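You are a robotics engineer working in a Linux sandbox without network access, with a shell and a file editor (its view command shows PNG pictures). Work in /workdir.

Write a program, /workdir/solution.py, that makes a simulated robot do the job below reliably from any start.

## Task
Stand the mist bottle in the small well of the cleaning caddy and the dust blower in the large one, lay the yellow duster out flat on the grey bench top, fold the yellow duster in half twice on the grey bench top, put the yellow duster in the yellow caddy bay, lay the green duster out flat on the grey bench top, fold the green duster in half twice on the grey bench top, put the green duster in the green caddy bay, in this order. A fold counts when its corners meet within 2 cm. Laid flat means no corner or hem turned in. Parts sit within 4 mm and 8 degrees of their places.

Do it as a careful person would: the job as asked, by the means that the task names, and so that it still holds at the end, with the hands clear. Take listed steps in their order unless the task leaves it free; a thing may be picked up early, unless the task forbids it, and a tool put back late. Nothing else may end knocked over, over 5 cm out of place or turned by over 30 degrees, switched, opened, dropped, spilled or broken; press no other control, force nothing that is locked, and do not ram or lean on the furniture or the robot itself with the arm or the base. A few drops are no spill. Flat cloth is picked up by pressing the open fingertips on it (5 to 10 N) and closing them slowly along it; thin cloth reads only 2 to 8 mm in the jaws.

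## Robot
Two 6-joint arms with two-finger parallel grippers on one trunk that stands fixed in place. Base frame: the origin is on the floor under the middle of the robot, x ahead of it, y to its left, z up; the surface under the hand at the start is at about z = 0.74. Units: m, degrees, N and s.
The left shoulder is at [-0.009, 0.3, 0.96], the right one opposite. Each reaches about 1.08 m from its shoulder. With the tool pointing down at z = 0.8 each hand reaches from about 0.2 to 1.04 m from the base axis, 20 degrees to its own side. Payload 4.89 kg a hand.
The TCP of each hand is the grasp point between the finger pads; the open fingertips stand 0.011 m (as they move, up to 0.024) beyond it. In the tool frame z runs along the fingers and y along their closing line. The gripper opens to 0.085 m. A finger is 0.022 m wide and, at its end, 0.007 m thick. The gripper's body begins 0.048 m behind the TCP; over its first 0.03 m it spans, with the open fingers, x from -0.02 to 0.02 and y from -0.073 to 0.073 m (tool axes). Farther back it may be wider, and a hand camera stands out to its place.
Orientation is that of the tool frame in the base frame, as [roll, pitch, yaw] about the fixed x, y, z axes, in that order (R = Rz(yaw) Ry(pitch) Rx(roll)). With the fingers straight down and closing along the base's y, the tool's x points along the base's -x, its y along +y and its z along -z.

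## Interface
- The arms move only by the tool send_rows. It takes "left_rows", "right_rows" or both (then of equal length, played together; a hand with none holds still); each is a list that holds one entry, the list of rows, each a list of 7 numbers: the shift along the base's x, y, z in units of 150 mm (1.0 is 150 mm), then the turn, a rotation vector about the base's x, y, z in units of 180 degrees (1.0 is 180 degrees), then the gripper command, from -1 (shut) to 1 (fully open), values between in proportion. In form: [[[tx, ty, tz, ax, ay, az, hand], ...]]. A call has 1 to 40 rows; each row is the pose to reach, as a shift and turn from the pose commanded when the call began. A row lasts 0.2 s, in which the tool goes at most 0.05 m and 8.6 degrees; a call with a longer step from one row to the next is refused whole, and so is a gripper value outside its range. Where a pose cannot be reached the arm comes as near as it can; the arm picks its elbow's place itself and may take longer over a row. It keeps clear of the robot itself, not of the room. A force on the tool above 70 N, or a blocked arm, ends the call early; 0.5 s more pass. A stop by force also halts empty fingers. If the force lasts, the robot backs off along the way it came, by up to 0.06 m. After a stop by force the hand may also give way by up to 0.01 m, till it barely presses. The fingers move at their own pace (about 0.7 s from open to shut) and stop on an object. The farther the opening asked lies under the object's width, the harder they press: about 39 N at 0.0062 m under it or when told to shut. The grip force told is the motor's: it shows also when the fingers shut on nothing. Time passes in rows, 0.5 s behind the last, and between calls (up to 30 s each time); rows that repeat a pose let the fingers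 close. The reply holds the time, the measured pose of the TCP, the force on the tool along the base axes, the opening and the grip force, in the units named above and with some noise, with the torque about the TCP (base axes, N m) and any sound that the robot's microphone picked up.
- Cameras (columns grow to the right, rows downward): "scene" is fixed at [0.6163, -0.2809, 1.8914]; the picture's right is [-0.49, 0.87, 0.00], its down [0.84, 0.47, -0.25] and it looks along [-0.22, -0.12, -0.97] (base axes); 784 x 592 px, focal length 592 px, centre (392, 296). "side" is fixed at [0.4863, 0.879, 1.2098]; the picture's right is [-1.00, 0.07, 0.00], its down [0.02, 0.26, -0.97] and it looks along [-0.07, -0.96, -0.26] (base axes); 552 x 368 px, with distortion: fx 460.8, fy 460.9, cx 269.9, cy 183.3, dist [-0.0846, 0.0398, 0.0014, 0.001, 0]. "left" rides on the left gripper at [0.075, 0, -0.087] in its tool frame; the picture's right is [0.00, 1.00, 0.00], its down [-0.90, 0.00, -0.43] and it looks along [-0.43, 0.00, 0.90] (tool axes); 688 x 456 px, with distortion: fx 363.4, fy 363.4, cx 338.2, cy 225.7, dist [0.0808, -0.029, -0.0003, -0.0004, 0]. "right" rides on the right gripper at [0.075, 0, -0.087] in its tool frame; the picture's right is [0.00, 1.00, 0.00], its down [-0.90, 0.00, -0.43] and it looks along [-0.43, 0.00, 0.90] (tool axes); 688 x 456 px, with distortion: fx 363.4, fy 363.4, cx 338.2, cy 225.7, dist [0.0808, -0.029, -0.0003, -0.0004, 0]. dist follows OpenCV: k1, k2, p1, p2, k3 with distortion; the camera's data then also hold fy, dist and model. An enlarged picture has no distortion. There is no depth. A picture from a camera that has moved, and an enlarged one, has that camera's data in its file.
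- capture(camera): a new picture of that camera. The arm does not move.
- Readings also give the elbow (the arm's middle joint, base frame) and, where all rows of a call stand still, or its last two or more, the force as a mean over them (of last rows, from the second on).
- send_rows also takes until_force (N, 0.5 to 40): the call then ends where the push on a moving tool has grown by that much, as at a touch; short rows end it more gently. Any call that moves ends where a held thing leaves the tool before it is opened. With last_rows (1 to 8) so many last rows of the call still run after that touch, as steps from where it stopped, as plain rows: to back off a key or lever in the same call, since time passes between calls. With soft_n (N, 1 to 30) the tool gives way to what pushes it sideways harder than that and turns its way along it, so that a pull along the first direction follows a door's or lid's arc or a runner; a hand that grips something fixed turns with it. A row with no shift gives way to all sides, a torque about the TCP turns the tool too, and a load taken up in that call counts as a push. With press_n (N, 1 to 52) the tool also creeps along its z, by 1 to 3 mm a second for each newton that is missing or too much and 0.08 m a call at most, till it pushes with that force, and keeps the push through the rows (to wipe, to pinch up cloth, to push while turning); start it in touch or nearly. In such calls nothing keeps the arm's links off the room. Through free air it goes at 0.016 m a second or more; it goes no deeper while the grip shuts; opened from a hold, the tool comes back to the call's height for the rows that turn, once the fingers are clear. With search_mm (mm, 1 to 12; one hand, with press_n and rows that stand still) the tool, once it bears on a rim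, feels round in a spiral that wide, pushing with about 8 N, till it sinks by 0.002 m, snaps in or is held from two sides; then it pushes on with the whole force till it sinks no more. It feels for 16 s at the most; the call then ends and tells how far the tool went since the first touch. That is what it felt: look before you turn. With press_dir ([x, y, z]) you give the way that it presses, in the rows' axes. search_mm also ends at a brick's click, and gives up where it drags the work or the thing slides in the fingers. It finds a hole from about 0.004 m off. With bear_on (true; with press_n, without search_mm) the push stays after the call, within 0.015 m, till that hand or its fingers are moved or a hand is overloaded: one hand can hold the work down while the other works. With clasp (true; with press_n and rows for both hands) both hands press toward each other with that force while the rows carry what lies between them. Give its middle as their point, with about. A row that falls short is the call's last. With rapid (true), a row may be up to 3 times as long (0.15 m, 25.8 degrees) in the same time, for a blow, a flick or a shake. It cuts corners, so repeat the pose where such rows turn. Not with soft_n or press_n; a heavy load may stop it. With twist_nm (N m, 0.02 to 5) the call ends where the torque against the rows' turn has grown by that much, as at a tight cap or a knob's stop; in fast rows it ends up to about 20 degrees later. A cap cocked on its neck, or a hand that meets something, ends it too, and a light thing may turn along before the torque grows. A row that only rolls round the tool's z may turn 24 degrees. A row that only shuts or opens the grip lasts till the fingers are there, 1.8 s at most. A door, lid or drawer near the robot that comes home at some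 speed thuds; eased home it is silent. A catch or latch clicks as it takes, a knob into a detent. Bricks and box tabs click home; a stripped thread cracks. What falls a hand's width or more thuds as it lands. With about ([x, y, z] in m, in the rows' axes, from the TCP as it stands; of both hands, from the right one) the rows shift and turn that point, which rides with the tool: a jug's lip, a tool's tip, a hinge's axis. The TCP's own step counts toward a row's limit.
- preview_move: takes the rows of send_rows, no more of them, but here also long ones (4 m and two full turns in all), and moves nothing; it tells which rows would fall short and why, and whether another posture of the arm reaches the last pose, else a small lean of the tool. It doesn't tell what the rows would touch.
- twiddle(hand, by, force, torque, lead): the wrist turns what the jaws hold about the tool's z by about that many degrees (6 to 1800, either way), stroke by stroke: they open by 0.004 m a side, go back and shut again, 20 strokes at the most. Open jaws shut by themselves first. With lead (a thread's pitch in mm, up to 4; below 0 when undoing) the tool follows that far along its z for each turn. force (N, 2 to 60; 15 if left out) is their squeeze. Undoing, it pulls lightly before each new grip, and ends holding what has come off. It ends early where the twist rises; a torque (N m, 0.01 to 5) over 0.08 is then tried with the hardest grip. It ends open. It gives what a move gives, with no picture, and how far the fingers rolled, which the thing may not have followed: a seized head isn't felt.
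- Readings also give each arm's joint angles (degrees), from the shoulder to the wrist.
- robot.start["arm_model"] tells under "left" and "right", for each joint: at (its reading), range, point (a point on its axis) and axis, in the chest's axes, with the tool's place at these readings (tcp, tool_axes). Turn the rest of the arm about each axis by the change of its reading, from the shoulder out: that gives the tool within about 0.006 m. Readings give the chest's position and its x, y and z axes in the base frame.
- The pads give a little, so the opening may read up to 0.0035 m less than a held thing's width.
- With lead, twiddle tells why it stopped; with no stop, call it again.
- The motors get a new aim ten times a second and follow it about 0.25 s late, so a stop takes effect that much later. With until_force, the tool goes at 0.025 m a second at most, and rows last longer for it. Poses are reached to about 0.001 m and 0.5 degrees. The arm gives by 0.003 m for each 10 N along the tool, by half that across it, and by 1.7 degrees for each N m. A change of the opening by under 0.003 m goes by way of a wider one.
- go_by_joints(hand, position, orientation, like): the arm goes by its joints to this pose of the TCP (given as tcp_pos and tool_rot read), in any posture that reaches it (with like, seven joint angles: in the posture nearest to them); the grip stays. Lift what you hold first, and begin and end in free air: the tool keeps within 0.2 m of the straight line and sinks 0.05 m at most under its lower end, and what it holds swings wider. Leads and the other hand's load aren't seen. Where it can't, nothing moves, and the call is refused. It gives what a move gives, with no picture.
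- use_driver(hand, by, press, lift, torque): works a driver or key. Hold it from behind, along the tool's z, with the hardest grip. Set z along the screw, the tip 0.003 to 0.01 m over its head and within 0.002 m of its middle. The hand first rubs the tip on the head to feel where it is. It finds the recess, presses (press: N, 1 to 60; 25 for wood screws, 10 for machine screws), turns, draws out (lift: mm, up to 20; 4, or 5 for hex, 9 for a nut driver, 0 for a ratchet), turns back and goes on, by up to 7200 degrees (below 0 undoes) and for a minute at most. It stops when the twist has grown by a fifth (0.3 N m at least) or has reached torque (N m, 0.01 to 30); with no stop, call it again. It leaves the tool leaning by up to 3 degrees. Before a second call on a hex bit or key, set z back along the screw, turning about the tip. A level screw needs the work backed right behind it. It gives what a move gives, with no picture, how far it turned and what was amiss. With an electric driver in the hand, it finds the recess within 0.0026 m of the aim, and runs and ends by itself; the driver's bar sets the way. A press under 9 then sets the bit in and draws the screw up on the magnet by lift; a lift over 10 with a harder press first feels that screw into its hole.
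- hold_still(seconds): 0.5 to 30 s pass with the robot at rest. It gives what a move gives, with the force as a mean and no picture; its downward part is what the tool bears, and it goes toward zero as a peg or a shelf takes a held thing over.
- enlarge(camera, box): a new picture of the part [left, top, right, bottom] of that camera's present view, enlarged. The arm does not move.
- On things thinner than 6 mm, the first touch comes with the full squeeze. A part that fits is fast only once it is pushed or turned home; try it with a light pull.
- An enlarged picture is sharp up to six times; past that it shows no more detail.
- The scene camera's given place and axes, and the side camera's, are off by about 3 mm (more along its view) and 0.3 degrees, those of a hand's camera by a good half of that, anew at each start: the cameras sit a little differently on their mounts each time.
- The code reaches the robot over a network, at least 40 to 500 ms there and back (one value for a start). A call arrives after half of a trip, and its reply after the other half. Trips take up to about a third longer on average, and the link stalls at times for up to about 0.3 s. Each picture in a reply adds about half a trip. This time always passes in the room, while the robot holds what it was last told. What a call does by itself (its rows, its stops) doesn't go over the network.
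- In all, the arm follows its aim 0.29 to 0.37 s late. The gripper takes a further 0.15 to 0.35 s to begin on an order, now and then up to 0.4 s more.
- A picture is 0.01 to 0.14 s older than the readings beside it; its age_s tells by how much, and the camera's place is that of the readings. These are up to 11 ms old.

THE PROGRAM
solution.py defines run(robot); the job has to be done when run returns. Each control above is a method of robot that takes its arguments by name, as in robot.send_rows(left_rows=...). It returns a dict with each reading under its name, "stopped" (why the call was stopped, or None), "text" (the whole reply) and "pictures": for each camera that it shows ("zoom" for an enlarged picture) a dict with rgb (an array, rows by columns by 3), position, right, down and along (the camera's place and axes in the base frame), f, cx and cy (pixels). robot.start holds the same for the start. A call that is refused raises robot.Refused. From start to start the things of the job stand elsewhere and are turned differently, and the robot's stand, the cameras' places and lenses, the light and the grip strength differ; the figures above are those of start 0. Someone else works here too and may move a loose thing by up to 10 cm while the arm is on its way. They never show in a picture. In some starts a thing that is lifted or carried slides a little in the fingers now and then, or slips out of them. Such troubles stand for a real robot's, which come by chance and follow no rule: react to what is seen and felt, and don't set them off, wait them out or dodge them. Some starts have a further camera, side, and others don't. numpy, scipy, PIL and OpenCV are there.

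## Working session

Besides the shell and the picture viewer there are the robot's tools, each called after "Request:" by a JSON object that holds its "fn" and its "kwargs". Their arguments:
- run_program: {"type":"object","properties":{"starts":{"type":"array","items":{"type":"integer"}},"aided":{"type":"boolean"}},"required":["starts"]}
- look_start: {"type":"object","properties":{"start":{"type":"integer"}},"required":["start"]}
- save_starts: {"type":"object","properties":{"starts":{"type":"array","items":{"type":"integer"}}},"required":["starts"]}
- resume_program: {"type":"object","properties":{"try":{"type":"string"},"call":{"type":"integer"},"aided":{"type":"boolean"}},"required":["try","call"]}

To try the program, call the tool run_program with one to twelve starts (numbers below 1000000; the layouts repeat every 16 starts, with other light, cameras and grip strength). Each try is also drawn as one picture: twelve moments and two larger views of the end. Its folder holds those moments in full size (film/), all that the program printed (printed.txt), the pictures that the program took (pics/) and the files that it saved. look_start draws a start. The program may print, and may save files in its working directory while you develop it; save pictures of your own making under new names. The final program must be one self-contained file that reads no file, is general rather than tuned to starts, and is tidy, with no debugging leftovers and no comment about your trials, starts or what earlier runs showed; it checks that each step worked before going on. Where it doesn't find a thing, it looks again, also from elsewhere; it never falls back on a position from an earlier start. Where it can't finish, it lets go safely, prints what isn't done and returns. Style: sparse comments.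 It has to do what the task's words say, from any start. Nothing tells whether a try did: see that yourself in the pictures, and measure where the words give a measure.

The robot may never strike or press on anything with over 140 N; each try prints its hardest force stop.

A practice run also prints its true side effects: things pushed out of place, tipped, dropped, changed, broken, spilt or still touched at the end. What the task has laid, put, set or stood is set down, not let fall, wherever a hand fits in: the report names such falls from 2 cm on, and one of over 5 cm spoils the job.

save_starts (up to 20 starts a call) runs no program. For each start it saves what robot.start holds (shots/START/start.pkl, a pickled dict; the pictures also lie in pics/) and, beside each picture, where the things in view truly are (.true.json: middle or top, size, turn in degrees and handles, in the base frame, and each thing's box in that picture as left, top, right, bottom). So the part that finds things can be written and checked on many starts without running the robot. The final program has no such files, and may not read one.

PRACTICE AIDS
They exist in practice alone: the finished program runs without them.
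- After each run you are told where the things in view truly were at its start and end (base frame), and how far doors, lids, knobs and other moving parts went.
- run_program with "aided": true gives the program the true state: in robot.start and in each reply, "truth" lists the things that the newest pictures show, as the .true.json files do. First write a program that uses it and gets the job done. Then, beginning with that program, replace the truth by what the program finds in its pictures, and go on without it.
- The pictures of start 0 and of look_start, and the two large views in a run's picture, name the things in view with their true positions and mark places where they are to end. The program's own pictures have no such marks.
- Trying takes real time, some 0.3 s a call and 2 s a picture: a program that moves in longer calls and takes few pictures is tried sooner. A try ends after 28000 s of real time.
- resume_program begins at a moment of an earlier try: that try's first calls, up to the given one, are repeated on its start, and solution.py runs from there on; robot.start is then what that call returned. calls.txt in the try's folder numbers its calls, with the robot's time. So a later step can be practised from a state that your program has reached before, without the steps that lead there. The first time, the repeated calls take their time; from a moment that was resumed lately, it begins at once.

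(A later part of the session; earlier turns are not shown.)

```bash
cd /workdir; sed -n 1,340p dev/cloth.py
```

```text
from dbg import *  #D
import itertools, functools  #D
from collections import namedtuple  #D
SIZE = 0.29
KEEN = 53
SKEW = way(-71)
P = dict(opening=0.05, foot=0.016, two=False, tilt1=40, tilt2=0)  #D

Spot = namedtuple('Spot', 'middle inner cost shift slant', defaults=(0.0, 1, np.zeros(3)))
Stance = namedtuple('Stance', 'cost middle inner shift yaw lean R balls')


class Mishap(Exception):
    pass


def degrees(R):
    return float(np.degrees(np.arccos(np.clip((np.trace(R) - 1) / 2, -1, 1))))


def ramp(x, zero, one):
    return np.clip((x - zero) / (one - zero), 0, 1)


def quadrilateral(xy):
    """The four outermost points, anticlockwise from the far left."""
    hull = cv2.convexHull(xy[:, :2].astype(np.float32))[:, 0].astype(float)
    pick = [int(np.argmax(hull @ way(45 + 90 * k)[:2])) for k in range(4)]
    for k in list(range(4)) * 3:
        d = hull[pick[(k + 1) % 4]] - hull[pick[k - 1]]
        pick[k] = int(np.argmax(hull @ vec(d[1], -d[0])))
    return np.c_[hull[pick], np.zeros(4)]


def squared(xy):
    """Where the lines along the four sides of an outline meet, anticlockwise from the far left."""
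    quad, lines = quadrilateral(xy), []
    for a, b in zip(quad, np.roll(quad, -1, 0)):
        u = unit(b - a)
        s, off = (xy - a) @ u / max(norm(b - a), 1e-6), (xy - a) @ cross(UP, u)
        side = xy[(np.abs(s - 0.5) < 0.38) & (np.abs(off) < 0.035), :2].astype(np.float32)
        if len(side) < 10:
            return quad
        dx, dy, x, y = cv2.fitLine(side, cv2.DIST_L1, 0, 1e-5, 1e-3).ravel()
        lines.append(cross(vec(x, y, 1), vec(x + dx, y + dy, 1)))
    meet = np.array([cross(lines[k - 1], lines[k]) for k in range(4)])
    meet = meet * XY / np.where(np.abs(meet[:, 2:]) > 1e-6, meet[:, 2:], 1e-6)
    return np.where(np.linalg.norm(meet - quad, axis=1, keepdims=True) < 0.05, meet, quad)


class Duster(Outline):
    def __init__(self, relief):
        super().__init__(relief)
        self.share = cv2.contourArea(self.xy[:, :2].astype(np.float32)) / SIZE ** 2
        self.middle = (self.xy.min(0) + self.xy.max(0)) / 2
        inner = cv2.erode(relief.mask.astype(np.uint8), disc(5)) > 0
        self.top = float(np.percentile(relief.height[inner], 99.5)) if inner.any() else 0.0
        self.corners = {int(i): self.corner(i) for i in self.peaks(35)}
        self.quad = squared(self.xy)
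        self.sides = np.linalg.norm(np.roll(self.quad, -1, 0) - self.quad, axis=1)
        self.tips = np.array([self.xy[np.argmin(np.linalg.norm(self.xy - p, axis=1))] for p in self.quad])
        self.blunt = np.linalg.norm(self.tips - self.quad, axis=1)
        self.keen = np.array([self.keenness[np.linalg.norm(self.xy - p, axis=1) < 0.025].max() for p in self.tips])
        quad = self.quad[:, :2].astype(np.float32)
        self.wavy = max(abs(cv2.pointPolygonTest(quad, tuple(map(float, p[:2])), True)) for p in self.xy)
        spokes = [turn(UP, -90 * k) @ (p - self.quad.mean(0)) for k, p in enumerate(self.quad)]
        self.square = self.quad.mean(0) + [turn(UP, 90 * k) @ unit(sum(spokes)) * SIZE / 2 ** 0.5 for k in range(4)]

    def slack(self, i, j):
        """How much nearer two corners lie than those of a flat duster."""
        return norm(self.square[i] - self.square[j]) - norm(self.tips[i] - self.tips[j])

    def flat(self, leeway):
        return (self.share > 0.955 - 0.025 * leeway and self.sides.min() > SIZE - 0.011 - 0.01 * leeway and self.top < 0.018
                and self.wavy < 0.009 + 0.01 * leeway ** 2 and self.blunt.max() < 0.012 + 0.016 * leeway ** 2
                and ((self.keen > KEEN) | (self.blunt < 0.003 + 0.006 * leeway + 0.02 * leeway ** 4)).all())

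    def hems(self, i):
        runs = [self.xy[self.part(i + 3 * s, 14, s)] for s in (1, -1)]
        return runs, [unit(p[-4:].mean(0) - p[:4].mean(0)) for p in runs]

    def corner(self, i):
        """How much a point of the rim looks like a corner of the cloth: square, thin, with straight hems."""
        runs, ways = self.hems(i)
        angle = np.degrees(np.arccos(np.clip(ways[0] @ ways[1], -1, 1)))
        wobble = max(np.abs((p - p.mean(0)) @ cross(UP, w)).max() for p, w in zip(runs, ways))
        thin = sorted(np.percentile(self.thick[self.part(i, 22, s)], 20) for s in (1, -1))
        return float(ramp(abs(angle - 86), 48, 12) * (0.7 + 0.3 * ramp(wobble, 0.005, 0.002))
                     * (0.2 + 0.45 * ramp(thin[0], 0.012, 0.006) + 0.35 * ramp(thin[1], 0.016, 0.006)))

    def apart(self, i, j):
        return min((i - j) % self.n, (j - i) % self.n) * self.STEP

    def holds(self):
        """Points of the rim worth taking hold of: its corners, and where a hem runs out of sight."""
        found = dict(self.corners)
        thin = ndimage.minimum_filter1d(self.thick < 0.007, 21, mode='wrap')
        for i in np.flatnonzero(thin & ~(np.roll(thin, 1) & np.roll(thin, -1))):
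            if all(self.apart(i, j) > 0.05 for j in found):
                found[int(i)] = 0.0
        return found

    def pairs(self, widest):
        """(promise, i, j) for holding up the rim from point i to point j; best are two neighbouring corners."""
        holds, found = self.holds(), []
        for i, j in itertools.permutations(holds, 2):
            part, d = self.part(i, (j - i) % self.n), norm(self.xy[i] - self.xy[j])
            if not 0.09 < d < widest or len(part) > self.n / 2:
                continue
            between = max([q for k, q in holds.items() if k in part[15:-15]], default=0)
            hem = np.mean(ramp(self.thick[part], 0.011, 0.006)) * ramp(d / len(part) / self.STEP, 0.75, 0.93)
            wide = (min(d, SIZE) - 4 * max(0, d - SIZE - 0.008)) / SIZE
            beyond = max(0, cv2.contourArea(self.xy[part, :2].astype(np.float32), True)) / SIZE ** 2
            sure = 0.7 * holds[i] * holds[j] + 0.2 * (holds[i] + holds[j]) - 0.4 * between - 1.5 * beyond
            found.append((sure + wide * (0.7 + 0.6 * hem), i, j))
        return sorted(found, reverse=True)

    def spots(self, i, opening):
        """Ways to pinch the rim at point i."""
        _, ways = self.hems(i)
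        d = unit(cross(UP, ways[0] - ways[1]))
        sharp = float(ramp(ways[0] @ ways[1], -0.9, -0.3))
        found = []
        for angle, deeper in itertools.product((0, -40, 40), (0, 0.018, 0.036) if self.share < 0.7 else (0,)):
            u = turn(UP, angle) @ d
            middle = self.xy[i] + d * (P['foot'] - 0.007 * (1 - sharp) + deeper) + u * opening / 2
            under = np.array([[middle + u * s + cross(UP, u) * t for s in np.linspace(-0.55, 0.65, 30) * opening]
                              for t in (-0.006, 0.006)])
            off = 1 - self.relief.covers(under).mean()
            hem = ramp(self.relief.seen(self.relief.lines, self.relief.behind(under)).max(1).min(), 0.025, 0.05)
            found.append(Spot(middle, u, abs(angle) / 100 + 2 * off + 20 * max(0, self.relief.at(under).max() - 0.007)
                              + 20 * deeper + 1.2 * hem * (1 - self.corners.get(i, 0))))
        return sorted(found, key=lambda spot: spot.cost)[:4]

    def run(self, a, b):
        """Points from a to b and the length of cloth up to each."""
        line = np.linspace(a, b, 100)
        line[:, 2] = ndimage.gaussian_filter1d(self.relief.at(line), 1.5)
        return line * XY, np.r_[0, np.cumsum(np.linalg.norm(np.diff(line, axis=0), axis=1))]

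    def facing(self, d):
        """The side whose outside looks most nearly along d."""
        return int(np.argmax([cross(unit(self.quad[(k + 1) % 4] - self.quad[k]), UP) @ d for k in range(4)]))

    def halfway(self, k, inset):
        """The middle of side k by length of cloth, this far inside the rim."""
        a, b = self.quad[k % 4], self.quad[(k + 1) % 4]
        along = unit(b - a)
        inward = cross(UP, along)
        line, s = self.run(a + along * 0.004 + inward * 0.02, b - along * 0.004 + inward * 0.02)
        p = line[np.searchsorted(s, s[-1] / 2)] - inward * 0.02
        rim = self.xy[np.abs((self.xy - p) @ along) < 0.012]
        rim = rim[np.linalg.norm(rim - p, axis=1) < 0.05]
        return p + inward * (inset + (np.median((rim - p) @ inward) if len(rim) else 0))


class Hands:
    """Moves that keep clear of the room, and the pinches that work cloth."""

    def __init__(self, arms, room):
        self.a, self.room = arms, room

    def clearance(self, ways, start=None):
        start = start or {h: self.a.pose(h) for h in SIDE}
        poses = self.a.rows({h: ways.get(h, []) for h in SIDE}, 0.25, start)
        least = 1.0
        for row in zip(*(poses[h] for h in SIDE)):
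            balls = [body(h, p, R, (g + 1) * 0.0425) for h, (p, R, g) in zip(SIDE, row)]
            gaps = gap(*balls) - 0.008, self.room.gap(np.vstack(balls)), *(0.82 - stretch(h, p, R)[0] for h, (p, R, _) in zip(SIDE, row))
            if min(gaps) < least: self.why = gaps, row[0][0], row[1][0]  #D
            least = min(least, *gaps)
        return least

    def route(self, goals):
        """The clearance and the waypoints of a way to each hand's goals: up first, then round the other arm."""
        best = None
        for aside, height in ((0, 0.84), (0.1, 0.86), (0, 0.95), (0.2, 0.95)):
            ways = {}
            for h, points in goals.items():
                (p, R, _), (q, S, g) = self.a.pose(h), points[0]
                p, step = at(p, max(p[2], height)), vec(0, aside * SIDE[h], 0)
                q = at(q, max(q[2], height)) + step
                roll, half = stretch(h, q, S)[1] - stretch(h, p, R)[1], (p + step + q) / 2
                ways[h] = [(p, reaching(h, p, R, 0.812)) if p[2] > self.a.pos(h)[2] + 0.005 else (),
                           (p + step, reaching(h, p + step, R, 0.812)) if aside and p[2] < 0.99 else (),
                           (half, reaching(h, half, R @ turn(UP, -SIDE[h] * roll / 2), 0.812), g) if abs(roll) > 140 else (),
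                           (q, reaching(h, q, S, 0.812), g), *(points if norm(q - points[0][0]) > 0.001 else [(), *points[1:]])]
            clear = self.clearance(ways)
            if not best or clear > best[0] + 0.002:
                best = clear, ways
            if clear > 0:
                break
        return best

    def travel(self, goals, **options):
        clear, ways = self.route(goals)
        if clear < 0: self.clearance(ways); log('TIGHT', self.why)  #D
        stopped = self.a.move(ways, **options)
        short = max(norm(self.a.pos(h) - points[-1][0]) for h, points in goals.items())
        if stopped or short > 0.012:
            raise Mishap(stopped or 'out of reach')

    def stances(self, hand, spots, opening, z=FELT):
        """The ways for a hand to stand on any of these spots with both fingertips, cheapest first."""
        found = []
        for p, d, cost, shift, slant in spots:
            for yaw, lean in itertools.product((heading(d) - 90, heading(d) + 90), range(-40, 41, 8)):
                R = down(yaw, lean)
                t, end = touching(p, R, opening, z), touching(p + d * shift * opening / 2, R, 0, z)
                (span, roll), (last, _) = stretch(hand, t + UP * 0.03, R), stretch(hand, end, R)
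                if max(span, last) > 0.808 or not -150 < roll < 160 or R[:, 2] @ slant < slant @ slant:
                    continue
                balls = np.vstack([body(hand, t, R, opening), gripper(end, R)])
                if self.room.gap(balls) > 0.002:
                    found.append(Stance(cost + abs(lean) / 60 + abs(wrap(yaw)) / 200, p, d, shift, yaw, lean, R, balls))
        return sorted(found, key=lambda s: s.cost)

    def plans(self, spots, opening, z=FELT):
        """(cost, stance of each hand) for one or two lists of spots, cheapest first."""
        found = []
        for hands in itertools.permutations(SIDE, len(spots)):
            for both in itertools.product(*[self.stances(h, s, opening, z) for h, s in zip(hands, spots)]):
                found.append((sum(s.cost for s in both), dict(zip(hands, both))))
        return (p for p in sorted(found, key=lambda p: p[0]) if len(spots) == 1 or gap(*[s.balls for s in p[1].values()]) > 0.012)

    def rest(self, hand):
        return [(vec(0.62, 0.34 * SIDE[hand], 1.0), down(), 1.0)]

    def above(self, plan, opening, z=FELT):
        goals = {h: self.rest(h) for h in SIDE}
        for h, s in plan.items():
            t = touching(s.middle, s.R, opening, z)
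            goals[h] = [(t + UP * 0.04, reaching(h, t + UP * 0.04, s.R, 0.812), jaw(opening)), (t - s.R[:, 2] * 0.005, s.R)]
        return goals

    def press(self, hands, force, **options):
        for _ in range(3):
            self.a.play({h: [self.a.pose(h)] * 3 for h in hands}, press_n=force, **options)
            if min(self.a.force(h)[2] for h in hands) > 0.4 * force:
                break

    def pinch(self, plan, opening, z=FELT, force=6, alone=True):
        """Pinch up a pleat; with shift the inner finger stays where it is."""
        a = self.a
        self.travel({h: goal for h, goal in self.above(plan, opening, z).items() if alone or h in plan})
        self.press(plan, force)
        for h in plan: log('pressed', state(a, h))  #D
        a.play({h: [(a.pos(h) + s.inner * s.shift * opening / 2 * f, a.rot(h), jaw(opening * (1 - f)))
                    for f in np.linspace(0, 1, 2 + int(opening / 0.006))[1:]] for h, s in plan.items()}, press_n=force)
        weak = [h for h in plan if a.now[h + '_finger_force'] < 22]
        if weak:
            a.play({h: [(a.pos(h), a.rot(h), g) for g in (jaw(max(0.0032, a.width(h) + 0.0005)), SHUT)] for h in weak})
        for h in plan: log('pinched', state(a, h))  #D
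        self.check(plan)

    def unpinch(self, inner, opening, more=0.0):
        """Press the pleat's foot on the bench and draw it out flat with the outer finger."""
        a = self.a
        self.press(inner, 4)
        for h in inner: log('landed', state(a, h))  #D
        a.play({h: [(a.pos(h) - d * (opening / 2 + more) * f - a.rot(h)[:, 2] * (tip(opening * f) - tip(0)), a.rot(h), jaw(opening * f))
                    for f in np.linspace(0, 1, 8)[1:]] for h, d in inner.items()}, press_n=4)
        for h in inner: log('unpinched', state(a, h))  #D

    def holding(self, hand):
        return self.a.grip[hand] == SHUT and self.a.width(hand) > 0.00025

    def check(self, hands, stopped=None):
        if stopped or not all(map(self.holding, hands)):
            raise Mishap(stopped or 'the cloth is not in the fingers')

    def carry(self, *steps, **options):
        self.check(steps[0], self.a.move({h: [s[h] for s in steps] for h in steps[0]}, **options))

    def tips(self, hand):
        return self.a.pos(hand) + self.a.rot(hand)[:, 2] * tip(0)

    @staticmethod
    def held(hand, q, R):
        """A pose like R that puts the shut fingertips at q."""
        for _ in range(2):
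            R = reaching(hand, q - R[:, 2] * tip(0), R, 0.808)
        return q - R[:, 2] * tip(0), R, SHUT

    def level(self, hand, q, yaw, lean):
        """A pose with both shut fingertips level on q, leaning as nearly as asked as the arm can."""
        for other in sorted(range(-36, 37, 4), key=lambda x: abs(x - lean)):
            R = down(yaw, other)
            if stretch(hand, touching(q, R, 0, q[2]), R)[0] < 0.803:
                return touching(q, R, 0, q[2]), R, SHUT
        return self.held(hand, q, down(yaw))


class Laundry(Hands):
    """The work on the dusters, done on the clear strip of bench between the caddy and the wall."""

    def __init__(self, arms, room, near, wall, mid):
        super().__init__(arms, room)
        self.near, self.wall, self.mid = near, wall, mid
        self.chance = np.random.default_rng(start_no())
        self.n = 0  #D

    def rest(self, hand):
        return [(vec(0.62, self.mid + 0.44 * SIDE[hand], 1.0), down(), 1.0)]

    def survey(self, colour, low, high, tallest=0.07):
        """The relief of a duster within a rectangle of the bench."""
        a, y = self.a, (low[1] + high[1]) / 2
        hand = 'right' if y < 0.03 else 'left'
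        for x in max(0.3, low[0] + 0.12) - np.arange(0, 0.15, 0.01):
            spots = [vec(x, y + s * 0.055 * SIDE[hand], 1.135) for s in (-1, 1)]
            R = reaching(hand, spots[0], down())
            if x < 0.27 or a.expect(hand, (spots[1], R)).project(vec(low[0], y, TOP))[1] > -5:
                break
        grid = Grid(low, high, 0.0008)
        corners = [vec(x, y + s * (high[1] - y), TOP) for x in (low[0], high[0]) for s in (-0.9, 0.9)]
        self.travel({hand: [(spots[1], R, 1.0)], OTHER[hand]: self.rest(OTHER[hand])}, hold=2)
        first = a.zoom(hand, corners)
        a.move({hand: [(spots[0], R)]}, hold=2)
        second = a.zoom(hand, corners)
        relief = Relief(first, second, grid, colour, tallest)
        self.n += 1; self.name = f'L{self.n:02d}'; self.last = relief  #D
        pickle.dump((first.data, second.data, grid, colour), open(self.name + '.pkl', 'wb')); save(self.name + '.png', draw(relief))  #D
        if relief.mask.sum() * grid.res ** 2 < 0.003:
            raise Mishap('the duster is out of sight')
        v = Duster(relief)
        log('look', self.name, hand, 'area', v.share, 'sides', v.sides, 'top', v.top, 'wavy', v.wavy, 'blunt', v.blunt, 'keen', v.keen.round(), 'corners', sorted(v.corners.values())[::-1][:5])  #D
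        return v

    def look(self, colour):
        return self.survey(colour, (self.near - 0.03, self.mid - 0.29), (self.wall + 0.02, self.mid + 0.29))

    def mark(self, v, text, plan=None):  #D
        marks = [('l', v.xy[k], v.xy[k] - v.inward[k] * 0.004, (0, 255, 0)) for k in range(0, v.n, 3) if v.thick[k] < 0.007]  #D
        marks += [('t', v.xy[i], f'{q:.1f}') for i, q in v.corners.items() if q > 0.1]  #D
        marks += [('l', s.middle - s.inner * 0.02, s.middle + s.inner * 0.02, (255, 0, 255) if h == 'left' else (0, 255, 255)) for h, s in (plan or {}).items()]  #D
        save(self.name + '.png', draw(v.relief, marks + [('T', v.relief.grid.high - vec(0.035, 0.02), text)]))  #D

    def fetch(self, colour, place, toward=None, opening=0.045):
        """Take a duster by an outlying part, away from the other one, and trail it on the strip."""
```

```bash
cd /workdir; sed -n 341,680p dev/cloth.py
```

```text
        v = self.survey(colour, place[:2] - 0.17, place[:2] + 0.17, 0.09)
        grid = v.relief.grid
        other = coloured(v.relief.rgb, 'green' if colour == 'yellow' else 'yellow').astype(np.uint8)
        apart = (ndimage.distance_transform_edt(cv2.morphologyEx(other, cv2.MORPH_OPEN, disc(4)) == 0) * grid.res
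                 if other.sum() > 500 else np.ones(grid.shape))
        spots = []
        for i, depth in itertools.product(range(0, v.n, 8), (0.03, 0.05)):
            u = v.inward[i]
            p = v.xy[i] + u * depth
            off = 1 - v.relief.covers(p + np.outer(np.linspace(-0.6, 0.6, 9), u * opening)).mean()
            crowded = max(0, 0.08 - v.relief.seen(apart, v.relief.behind(p[None]))[0])
            out = norm(p - v.middle) if toward is None else 3 * (p - v.middle) @ toward
            spots.append(Spot(p, u, 3 * off + 25 * crowded - 8 * out + 0.2 * self.chance.random(), 0))
        hand = 'left' if place[1] > self.mid else 'right'
        for stance in self.stances(hand, sorted(spots, key=lambda s: s.cost)[:40], opening, TOP + 0.012):
            plan, z = {hand: stance}, TOP + max(0.012, v.relief.at(stance.middle[None])[0] - 0.02)
            if self.route(self.above(plan, opening, z))[0] > 0:
                self.mark(v, 'fetch', plan)  #D
                self.pinch(plan, opening, z, 7)
                self.carry({hand: self.held(hand, at(stance.middle, TOP + 0.47), stance.R)}, speed=0.15, hold=2)
                log('lifted', state(self.a, hand))  #D
                return self.trail(hand, opening, -SIDE[hand], 0.47)
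        raise Mishap('no hold within reach')

    def trail(self, hand, opening, s, height=0.32):
        """Hang what one hand holds and draw it out along the strip, toward the left or (s < 0) the right."""
        a = self.a
        R, here = a.rot(hand), self.tips(hand)
        x = self.near + 0.16
        top = vec(x, self.mid - 0.27 * s, TOP + max(0.37, height - 0.04))
        half = SIDE[hand] * (stretch(hand, a.pos(hand), R)[1] - stretch(hand, a.pos(hand), down())[1]) / 2
        apex = here + (top - here) * vec(1, 1, 0) * min(0.4, 0.1 / norm((top - here)[:2]))
        log('trail', hand, s)  #D
        self.carry(*[{hand: self.held(hand, q, S)} for q, S in (
            (at(here, max(here[2], TOP + 0.07)), R), (at(apex, TOP + height), down(half)), (top, down()),
            (vec(x, self.mid + 0.07 * s, TOP + 0.05), down()), (vec(x, self.mid + 0.18 * s, FELT + 0.004), down()))])
        if abs(a.rot(hand)[2, 1]) < 0.04:
            self.unpinch({hand: vec(0, -s, 0)}, opening)
        else:
            a.move({hand: [(None, None, jaw(opening))]})

    def abreast(self, plan, centre, d, spin, rest=0):
        """Poses that hold the pinches d apart across the bench, once turned by spin less rest."""
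        return {h: self.held(h, centre + way(90 - rest) * SIDE[h] * d / 2, turn(UP, spin - rest) @ s.R) for h, s in plan.items()}

    def lifting(self, plan, opening):
        """The turn, the distance between the pinches and the steps that hang the cloth between both hands."""
        left, right = (at(plan[h].middle + plan[h].inner * opening / 2, FELT) for h in SIDE)
        spin, d, centre = wrap(90 - heading(left - right)), norm(left - right), (left + right) / 2
        top = vec(self.near + 0.1, self.mid, TOP + 0.33)
        steps = [self.abreast(plan, centre + UP * 0.04, d, spin, spin)]
        steps += [self.abreast(plan, centre + (top - centre) * vec(f, f, min(1, 1.5 * f)), d, spin, spin * (1 - f))
                  for f in (0.25, 0.5, 0.75, 1)]
        return spin, top, steps

    def choose(self, v, opening, widest):
        """The best two-handed hold that the arms can take and lift: (plan, whether it is laid away from the robot)."""
        best = None
        options = [(promise + 0.12 * self.chance.random(), i, j) for promise, i, j in v.pairs(widest)]
        for promise, i, j in sorted(options, reverse=True)[:6]:
            if best and promise < best[0]:
                break
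            out, tried = cross(unit(v.xy[j] - v.xy[i]), UP), 0
            for cost, plan in self.plans([v.spots(i, opening), v.spots(j, opening)], opening):
                spin = wrap(90 - heading(plan['left'].middle - plan['right'].middle))
                if abs(spin) > 115 or not all(-150 < 20 + SIDE[h] * (wrap(s.yaw) + spin) < 160 for h, s in plan.items()):
                    continue
                away = (turn(UP, spin) @ out)[0] > 0
                worth = promise - 0.15 * cost - abs(spin) / 1500
                tried += 1
                if tried > 12:
                    break
                if best and worth < best[0]:
                    continue
                steps = self.lifting(plan, opening)[2]
                if (self.clearance({h: [s[h] for s in steps] for h in SIDE}, steps[0]) > 0
                        and self.route(self.above(plan, opening))[0] > 0):
                    best = worth, plan, away
            log('option', promise, v.xy[i][:2], v.xy[j][:2], tried, best and best[0])  #D
        return best and best[1:]

    def spread(self, plan, away, opening, flip):
        """Hang what both hands hold, draw it taut, swing it out and lay it down with the held side leading."""
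        a = self.a
        spin, top, steps = self.lifting(plan, opening)
        self.carry(*steps, speed=0.2)
        if (a.force('right') - a.force('left'))[1] < 4:
            a.move({h: [pose] for h, pose in self.abreast(plan, top, 0.38, spin).items()}, speed=0.025, until_force=2.5)
        d, pull = norm(self.tips('left') - self.tips('right')), (a.force('right') - a.force('left'))[1] / 2
        log('taut', d, 'pull', pull, 'spin', spin, 'away', away, a.width('left'), a.width('right'))  #D
        self.check(SIDE)
        d -= 0.003 + max(pull, 0) * 0.001
        inner = {h: turn(UP, spin) @ s.inner for h, s in plan.items()}
        foot = 0.022 + opening * max(abs(u[0]) for u in inner.values())
        if away != flip:
            ahead, start, back, end = 1, self.near + 0.23, self.near - 0.01, self.wall - 0.025 - foot
        else:
            ahead, start, back, end = -1, self.near + 0.05, self.wall - 0.06, self.near + 0.012 + foot
        while self.room.gap(np.vstack([body(h, p, R) for h, (p, R, _) in self.abreast(plan, vec(back, self.mid, TOP + 0.28), d, spin).items()])) < 0.01 and back > self.near:
            back -= 0.005
        steps = [self.abreast(plan, vec(x, self.mid, TOP + z), d, spin)
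                 for x, z in ((start, 0.31), (back, 0.285), (end - 0.03 * ahead, 0.04), (end + 0.008 * ahead, 0.03), (end, 0.012))]
        level = {h: self.level(h, vec(end, self.mid + SIDE[h] * (d / 2 - 0.006), FELT + 0.003), s.yaw + spin, s.lean) for h, s in plan.items()}
        opened = {h: (p - inner[h] * (opening / 2 + 0.006), R, jaw(opening)) for h, (p, R, _) in level.items()}
        neat = (not flip and max(abs(R[2, 1]) for _, R, _ in level.values()) < 0.04
                and self.clearance({h: [level[h], opened[h]] for h in SIDE}, steps[-2]) > 0)
        self.carry(steps[0], speed=0.15)
        self.carry(*steps[1:4], speed=0.55, rapid=True)
        self.carry(level if neat else steps[4], speed=0.08)
        log('laid', neat, state(a, 'left'), state(a, 'right'))  #D
        if neat:
            self.unpinch(inner, opening, 0.006)
        else:
            a.move({h: [(None, None, jaw(0.025))] for h in SIDE})
        return d

    def shake_out(self, v, widest, flip, opening=0.05):
        """Spread the cloth from two holds no wider apart than given, or else trail it from one; tell the width."""
        choice = self.choose(v, opening, widest)
        if choice:
            self.mark(v, 'spread', choice[0])  #D
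            self.pinch(choice[0], opening)
            return self.spread(*choice, opening, flip)
        holds = v.holds()
        for i in sorted(holds, key=lambda i: -holds[i] - 3 * norm(v.xy[i] - v.middle) - 0.3 * self.chance.random()):
            for _, plan in itertools.islice(self.plans([v.spots(i, opening)], opening), 6):
                (hand, stance), = plan.items()
                if self.route(self.above(plan, opening))[0] > 0:
                    self.mark(v, 'trail', plan)  #D
                    self.pinch(plan, opening)
                    self.trail(hand, opening, -np.sign(stance.R[:, 1] @ stance.inner))
                    return 0.0
        raise Mishap('no hold within reach')

    def stroke(self, v, places, slides, force):
        """Press shut fingertips on one or two places and slide them, or hold fast with no slide; tell whether the arms could."""
        a = self.a
        spots = [[Spot(p, way(heading(u) + x), 0.1 * (x != 0)) for x in (0, 45, -45, 90)] for p, u in zip(places, slides)]
        for _, plan in itertools.islice(self.plans(spots, 0.0), 20):
            above = self.above(plan, 0.0)
            slide = {h: slides[int(norm(s.middle - places[0]) > 1e-6)] for h, s in plan.items()}
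            start = {h: (*above[h][-1][:2], SHUT) for h in SIDE}
            if self.clearance({h: [(start[h][0] + slide[h] - UP * 0.005,)] for h in plan}, start) > 0 and self.route(above)[0] > 0:
                self.mark(v, 'stroke', plan)  #D
                self.travel(above)
                moving = [h for h in plan if slide[h].any()]
                for h in set(plan) - set(moving):
                    self.press([h], 3 * force, press_dir=[0, 0, -1], bear_on=True)
                self.press(moving, force, press_dir=[0, 0, -1])
                a.move({h: [(a.pos(h) + slide[h],)] for h in moving}, speed=0.025, press_n=force, press_dir=[0, 0, -1])
                log('drawn' if len(moving) == 2 else 'brush' if len(plan) == 2 else 'bare', slides, *[state(a, h) for h in plan])  #D
                a.move({h: [(a.pos(h) + UP * 0.025,)] for h in plan})
                return True
        log('cannot draw')  #D
        return False

    def draw_out(self, v, pair):
        """Slide two corners to where those of a flat duster would lie."""
        ends = np.array([v.tips[k] + unit(v.square.mean(0) - v.square[k]) * (0.016 if v.keen[k] > KEEN else 0.035) for k in pair])
        apart = unit(ends[1] - ends[0])
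        slides = v.square[pair,] - v.tips[pair,]
        slides += np.outer((-0.5, 0.5), apart) * (v.slack(*pair) + 0.006) - np.outer(slides @ apart, apart)
        x = (v.tips[pair,] + slides)[:, 0]
        slides[:, 0] += max(0, self.near + 0.02 - x.min()) - max(0, x.max() - self.wall + 0.03)
        return self.stroke(v, ends, slides, 4)

    def smooth(self, v):
        for first in sorted(itertools.combinations(range(4), 2), key=lambda pair: -v.slack(*pair))[:3]:
            if self.draw_out(v, first):
                rest = tuple(k for k in range(4) if k not in first)
                if v.slack(*rest) > 0.012:
                    self.draw_out(v, rest)
                return True
        return False

    def brush(self, v, k, angles):
        """Hold the duster's middle and brush outward over corner k, which opens it if it is turned up."""
        depth, out = np.clip(v.blunt[k], 0.008, 0.04), unit(v.square[k] - v.square.mean(0))
        for angle in angles:
            u = turn(UP, angle * np.sign(out[0] * out[1])) @ out
            start = v.tips[k] - out * depth - u * 0.018
            if self.stroke(v, [start, start - u * 0.15], [u * (2 * depth + 0.032), 0 * u], 5):
                return True
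        return False

    def flatten(self, colour, tries=60):
        strokes, brushed, rounds, idle, best, width = 0, 0, 0, 0, 0.0, 0.0
        for _ in range(tries):
            try:
                v = self.look(colour)
                if v.flat(np.clip(rounds / 16 - 0.2, 0, 1)):
                    return v
                flip = False
                if v.share > 0.8 and v.sides.min() > SIZE - 0.075:
                    strokes, rounds, k = strokes + 1, rounds + 1, int(np.argmin(v.keen - 1000 * v.blunt * (v.keen < KEEN)))
                    if v.keen[k] < KEEN and (strokes > 1 or v.share > 0.94):
                        brushed += 1
                        flip = brushed > 2
                        if not flip and self.brush(v, k, (0, 20, 35) if brushed == 1 else (35, -20, 0)):
                            continue
                    if not flip and strokes <= (3 if v.wavy > 0.022 else 6) and self.smooth(v):
                        continue
                diagonal = width > 0.25 and v.share < 0.6
                idle = 0 if v.share > best + 0.05 else idle + (not diagonal or idle == 0)
                strokes, brushed, best = 0, 0, max(best, v.share)
                stuck = idle > (1 if v.share < 0.6 else 3) and v.share < 0.8
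                widest = 0.8 * np.ptp(v.xy[:, 1]) if diagonal else 0.315 if v.share > 0.38 else 1.0
                if flip: log('FLIP')  #D
                width = self.shake_out(v, 0 if stuck else widest, flip)
                if flip or not width:
                    best, idle = 0.0, 0
            except Mishap as e:
                log('MISHAP', e, state(self.a, 'left'), state(self.a, 'right'))  #D
                self.let_go()
                if 'sight' in str(e): break  #D
            if time.time() - T0 > P.get('limit', 1e9): break  #D

    def let_go(self):
        """Set down on the strip whatever cloth the hands still hold."""
        a = self.a
        raised = [h for h in SIDE if self.holding(h) and self.tips(h)[2] > TOP + 0.06]
        if len(raised) == 1:
            a.move(self.route({OTHER[raised[0]]: self.rest(OTHER[raised[0]])})[1])
            try:
                return self.trail(raised[0], 0.04, SIDE[raised[0]])
            except Mishap:
                pass
        a.move({h: [self.held(h, at(self.tips(h), min(self.tips(h)[2], TOP + 0.03)), a.rot(h)) if self.holding(h) else (),
                    (None, None, max(a.grip[h], jaw(0.03)))] for h in SIDE})

    def laying(self, plan, spin, spine, ahead, length, tilt, drag, z=TOP):
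        """The steps that lift a pinched fold, turn it by spin, and lay it down with its spine leading."""
        middle = sum(s.middle for s in plan.values()) / len(plan)
        hung = at(spine - ahead * (length + 0.02 + drag), z + length + 0.03)
        steps = [(at(middle, hung[2]), 0, 0), ((at(middle, hung[2]) + hung) / 2, 0.5, 0), (hung, 1, 0),
                 (at(spine - ahead * (length + 0.01 + 0.4 * drag), z + length - 0.005 - drag / 8), 1, 0.2),
                 (at(spine - ahead * 0.025, z + 0.03), 1, 0.8), (at(spine, z + 0.012), 1, 1)]
        return [{h: self.held(h, p + turn(UP, spin * f) @ (s.middle - middle), turn(cross(UP, ahead), tilt * g) @ turn(UP, spin * f) @ s.R)
                 for h, s in plan.items()} for p, f, g in steps]

    def lay(self, plan, course):
        """Lift what is pinched, draw its ridge taut, lay it down and slip the fingers off it."""
        a = self.a
        self.carry(course(plan)[0], speed=0.1)
        if len(plan) == 2:
            apart = unit((self.tips('left') - self.tips('right')) * XY)
            before = norm(self.tips('left') - self.tips('right'))  #D
            a.move({h: [(a.pos(h) + apart * SIDE[h] * 0.012,)] for h in plan}, speed=0.008, until_force=1.5)
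            log('tauten', norm(self.tips('left') - self.tips('right')) - before, (a.force('right') - a.force('left')) @ apart / 2)  #D
        steps = course({h: s._replace(middle=self.tips(h) * XY) for h, s in plan.items()})
        for h in plan: log('hung', state(a, h))  #D
        P.get('peek', lambda: 0)()  #D
        self.carry(*steps[1:3], speed=0.12, hold=2)
        self.carry(*steps[3:], speed=0.1)
        for h in plan: log('laid', state(a, h))  #D
        a.move({h: [(a.pos(h) + UP * 0.012 * abs(a.rot(h)[2, 1]), None, jaw(0.028))] for h in plan}, speed=0.1)
        a.move({h: [(a.pos(h) - a.rot(h)[:, 2] * 0.04 + UP * 0.01,)] for h in plan}, speed=0.1)

    def folding(self, spots, across, spine, ahead, tilt, drag, opening):
        """How to pinch both ends of a line over the cloth and lay it down as the spine, what lay across now underneath."""
        spin, options = wrap(heading(ahead) - heading(across)), []
        for (cost, plan), part in itertools.product(itertools.islice(self.plans([[s] for s in spots], opening), 40), (1, 0.6, 0.2)):
            course = functools.partial(self.laying, spin=spin, spine=spine, ahead=ahead, length=SIZE / 2 - opening / 2, tilt=tilt * part, drag=drag)
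            steps = course(plan)
            bent = max(degrees(step[h][1] @ (turn(UP, spin * f) @ s.R).T) for step, f in zip(steps, (0, 0.5, 1)) for h, s in plan.items())
            if all(-160 < stretch(h, *step[h][:2])[1] < 168 for step in steps for h in plan):
                options.append((cost + bent / 15 - part, plan, course, steps))
        for _, plan, course, steps in sorted(options, key=lambda option: option[0]):
            if self.clearance({h: [s[h] for s in steps] for h in plan}, steps[0]) > 0 and self.route(self.above(plan, opening))[0] > 0:
                log('tilt', course.keywords['tilt'], _, {h: (s.yaw, s.lean) for h, s in plan.items()}, [round(degrees(s[h][1] @ plan[h].R.T)) for h in plan for s in steps[2::3]])  #D
                return plan, course
        raise Mishap('the fold is out of reach')

    def first_fold(self, v, proud, opening=0.04):
        """Fold the duster into a slanting strip, which both arms can reach, with the lower hem a little proud."""
        k = v.facing(way(0))
        ends = [v.halfway(k + j, 0.014) for j in (1, 3)]
        across = unit(cross(ends[0] - ends[1], UP))
        plan, course = self.folding([Spot(p - across * proud / 2, across, 0, 0) for p in ends], across,
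                                    vec(self.near + 0.165, self.mid, 0) + SKEW * 0.07, SKEW, 20, 0.07, opening)
        self.mark(v, 'fold', plan)  #D
        self.pinch(plan, opening, force=9)
        self.lay(plan, course)

    def bare(self, v):
        """Push the upper hem back a little at the strip's middle, so that fingertips find the lower one."""
        k = v.facing(-SKEW)
        return self.stroke(v, [v.halfway(k, 0.016)], [cross(UP, unit(v.quad[(k + 1) % 4] - v.quad[k])) * 0.011], 3)

    def second_fold(self, v, anyway, opening=0.04):
        """Fold the strip, if the pinch at its open side takes both layers; tell whether it was folded."""
        k = v.facing(SKEW)
        spine, edge = v.halfway(k, 0.0), v.halfway(k + 2, 0.0)
        u = unit(spine - edge)
        across = cross(u, UP)
        spots = [Spot(spine - u * 0.009, across, 0, 0, -u * 0.13), Spot(edge + u * 0.013, across, 0, 0, u * 0.33)]
        plan, course = self.folding(spots, across, vec(self.near + 0.04, self.mid, 0), way(180), P['tilt2'], 0.07, opening)
        self.mark(v, 'fold', plan)  #D
        hand = min(plan, key=lambda h: norm(plan[h].middle - edge))
        self.pinch({hand: plan[hand]}, opening, force=9)
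        log('CATCH', self.a.width(hand))  #D
        if self.a.width(hand) < 0.003 and not anyway:
            self.unpinch({hand: 0 * u}, opening)
            return False
        self.pinch({OTHER[hand]: plan[OTHER[hand]]}, opening, force=9, alone=False)
        self.lay(plan, course)
        return True

    def stow(self, v, bay, opening=0.065):
        k = v.facing(way(180))
        inner = cross(UP, unit(v.quad[(k + 1) % 4] - v.quad[k]))
        _, plan = next(self.plans([[Spot(v.halfway(k, 0.02), inner)]], opening, FELT + 0.006))
        self.mark(v, 'stow', plan); log('stance', {h: (s.yaw, s.lean) for h, s in plan.items()})  #D
        self.pinch(plan, opening, FELT + 0.006, force=9)
        plan, ahead = {h: s._replace(middle=self.tips(h) * XY) for h, s in plan.items()}, way(180)
        self.lay(plan, functools.partial(self.laying, spin=-heading(inner), spine=bay + ahead * 0.05, ahead=ahead, length=0.11, tilt=0, drag=0, z=TOP + 0.01))


def setup(robot):  #D
    import glob  #D
    T = {}  #D
    for f in glob.glob(f'/workdir/shots/{start_no() % 16}/pics/*.true.json'):  #D
        for t in json.load(open(f))['things']: T[t['name']] = t  #D
    for t in robot.start.get('truth', []): T[t['name']] = t  #D
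    cx, cy, _ = T['grey bench top']['top']; tub = T['cloth tub']  #D
    room = Room(walls=[block((cx + 0.89, 0), (1, 3), 0, 3)], tub=frame(tub['centre'], tub['size'][:2], tub['yaw'], 0.79, 0.015),  #D
                basket=[block((cx - 0.138, cy + 0.559), (0.45, 0.29), 0, 0.815), block((cx - 0.138, cy + 0.559), (0.38, 0.22), 0, 0.845)],  #D
                caddy=[b for x in (-1, 1) for b in frame((cx - 0.16 + x * 0.0965, cy + 0.035), (0.195, 0.195), 0, 0.766, 0.004)])  #D
    for n in ('mist bottle', 'dust blower'):  #D
        if n in T and T[n]['centre'][2] > 0.78: room[n] = [block(T[n]['centre'], (0, 0), 0, 0.865, 0.03)]  #D
    w = Laundry(Arms(robot), room, cx + 0.035, cx + 0.39, min(0.0, cy + 0.23))  #D
    return w, T  #D
```

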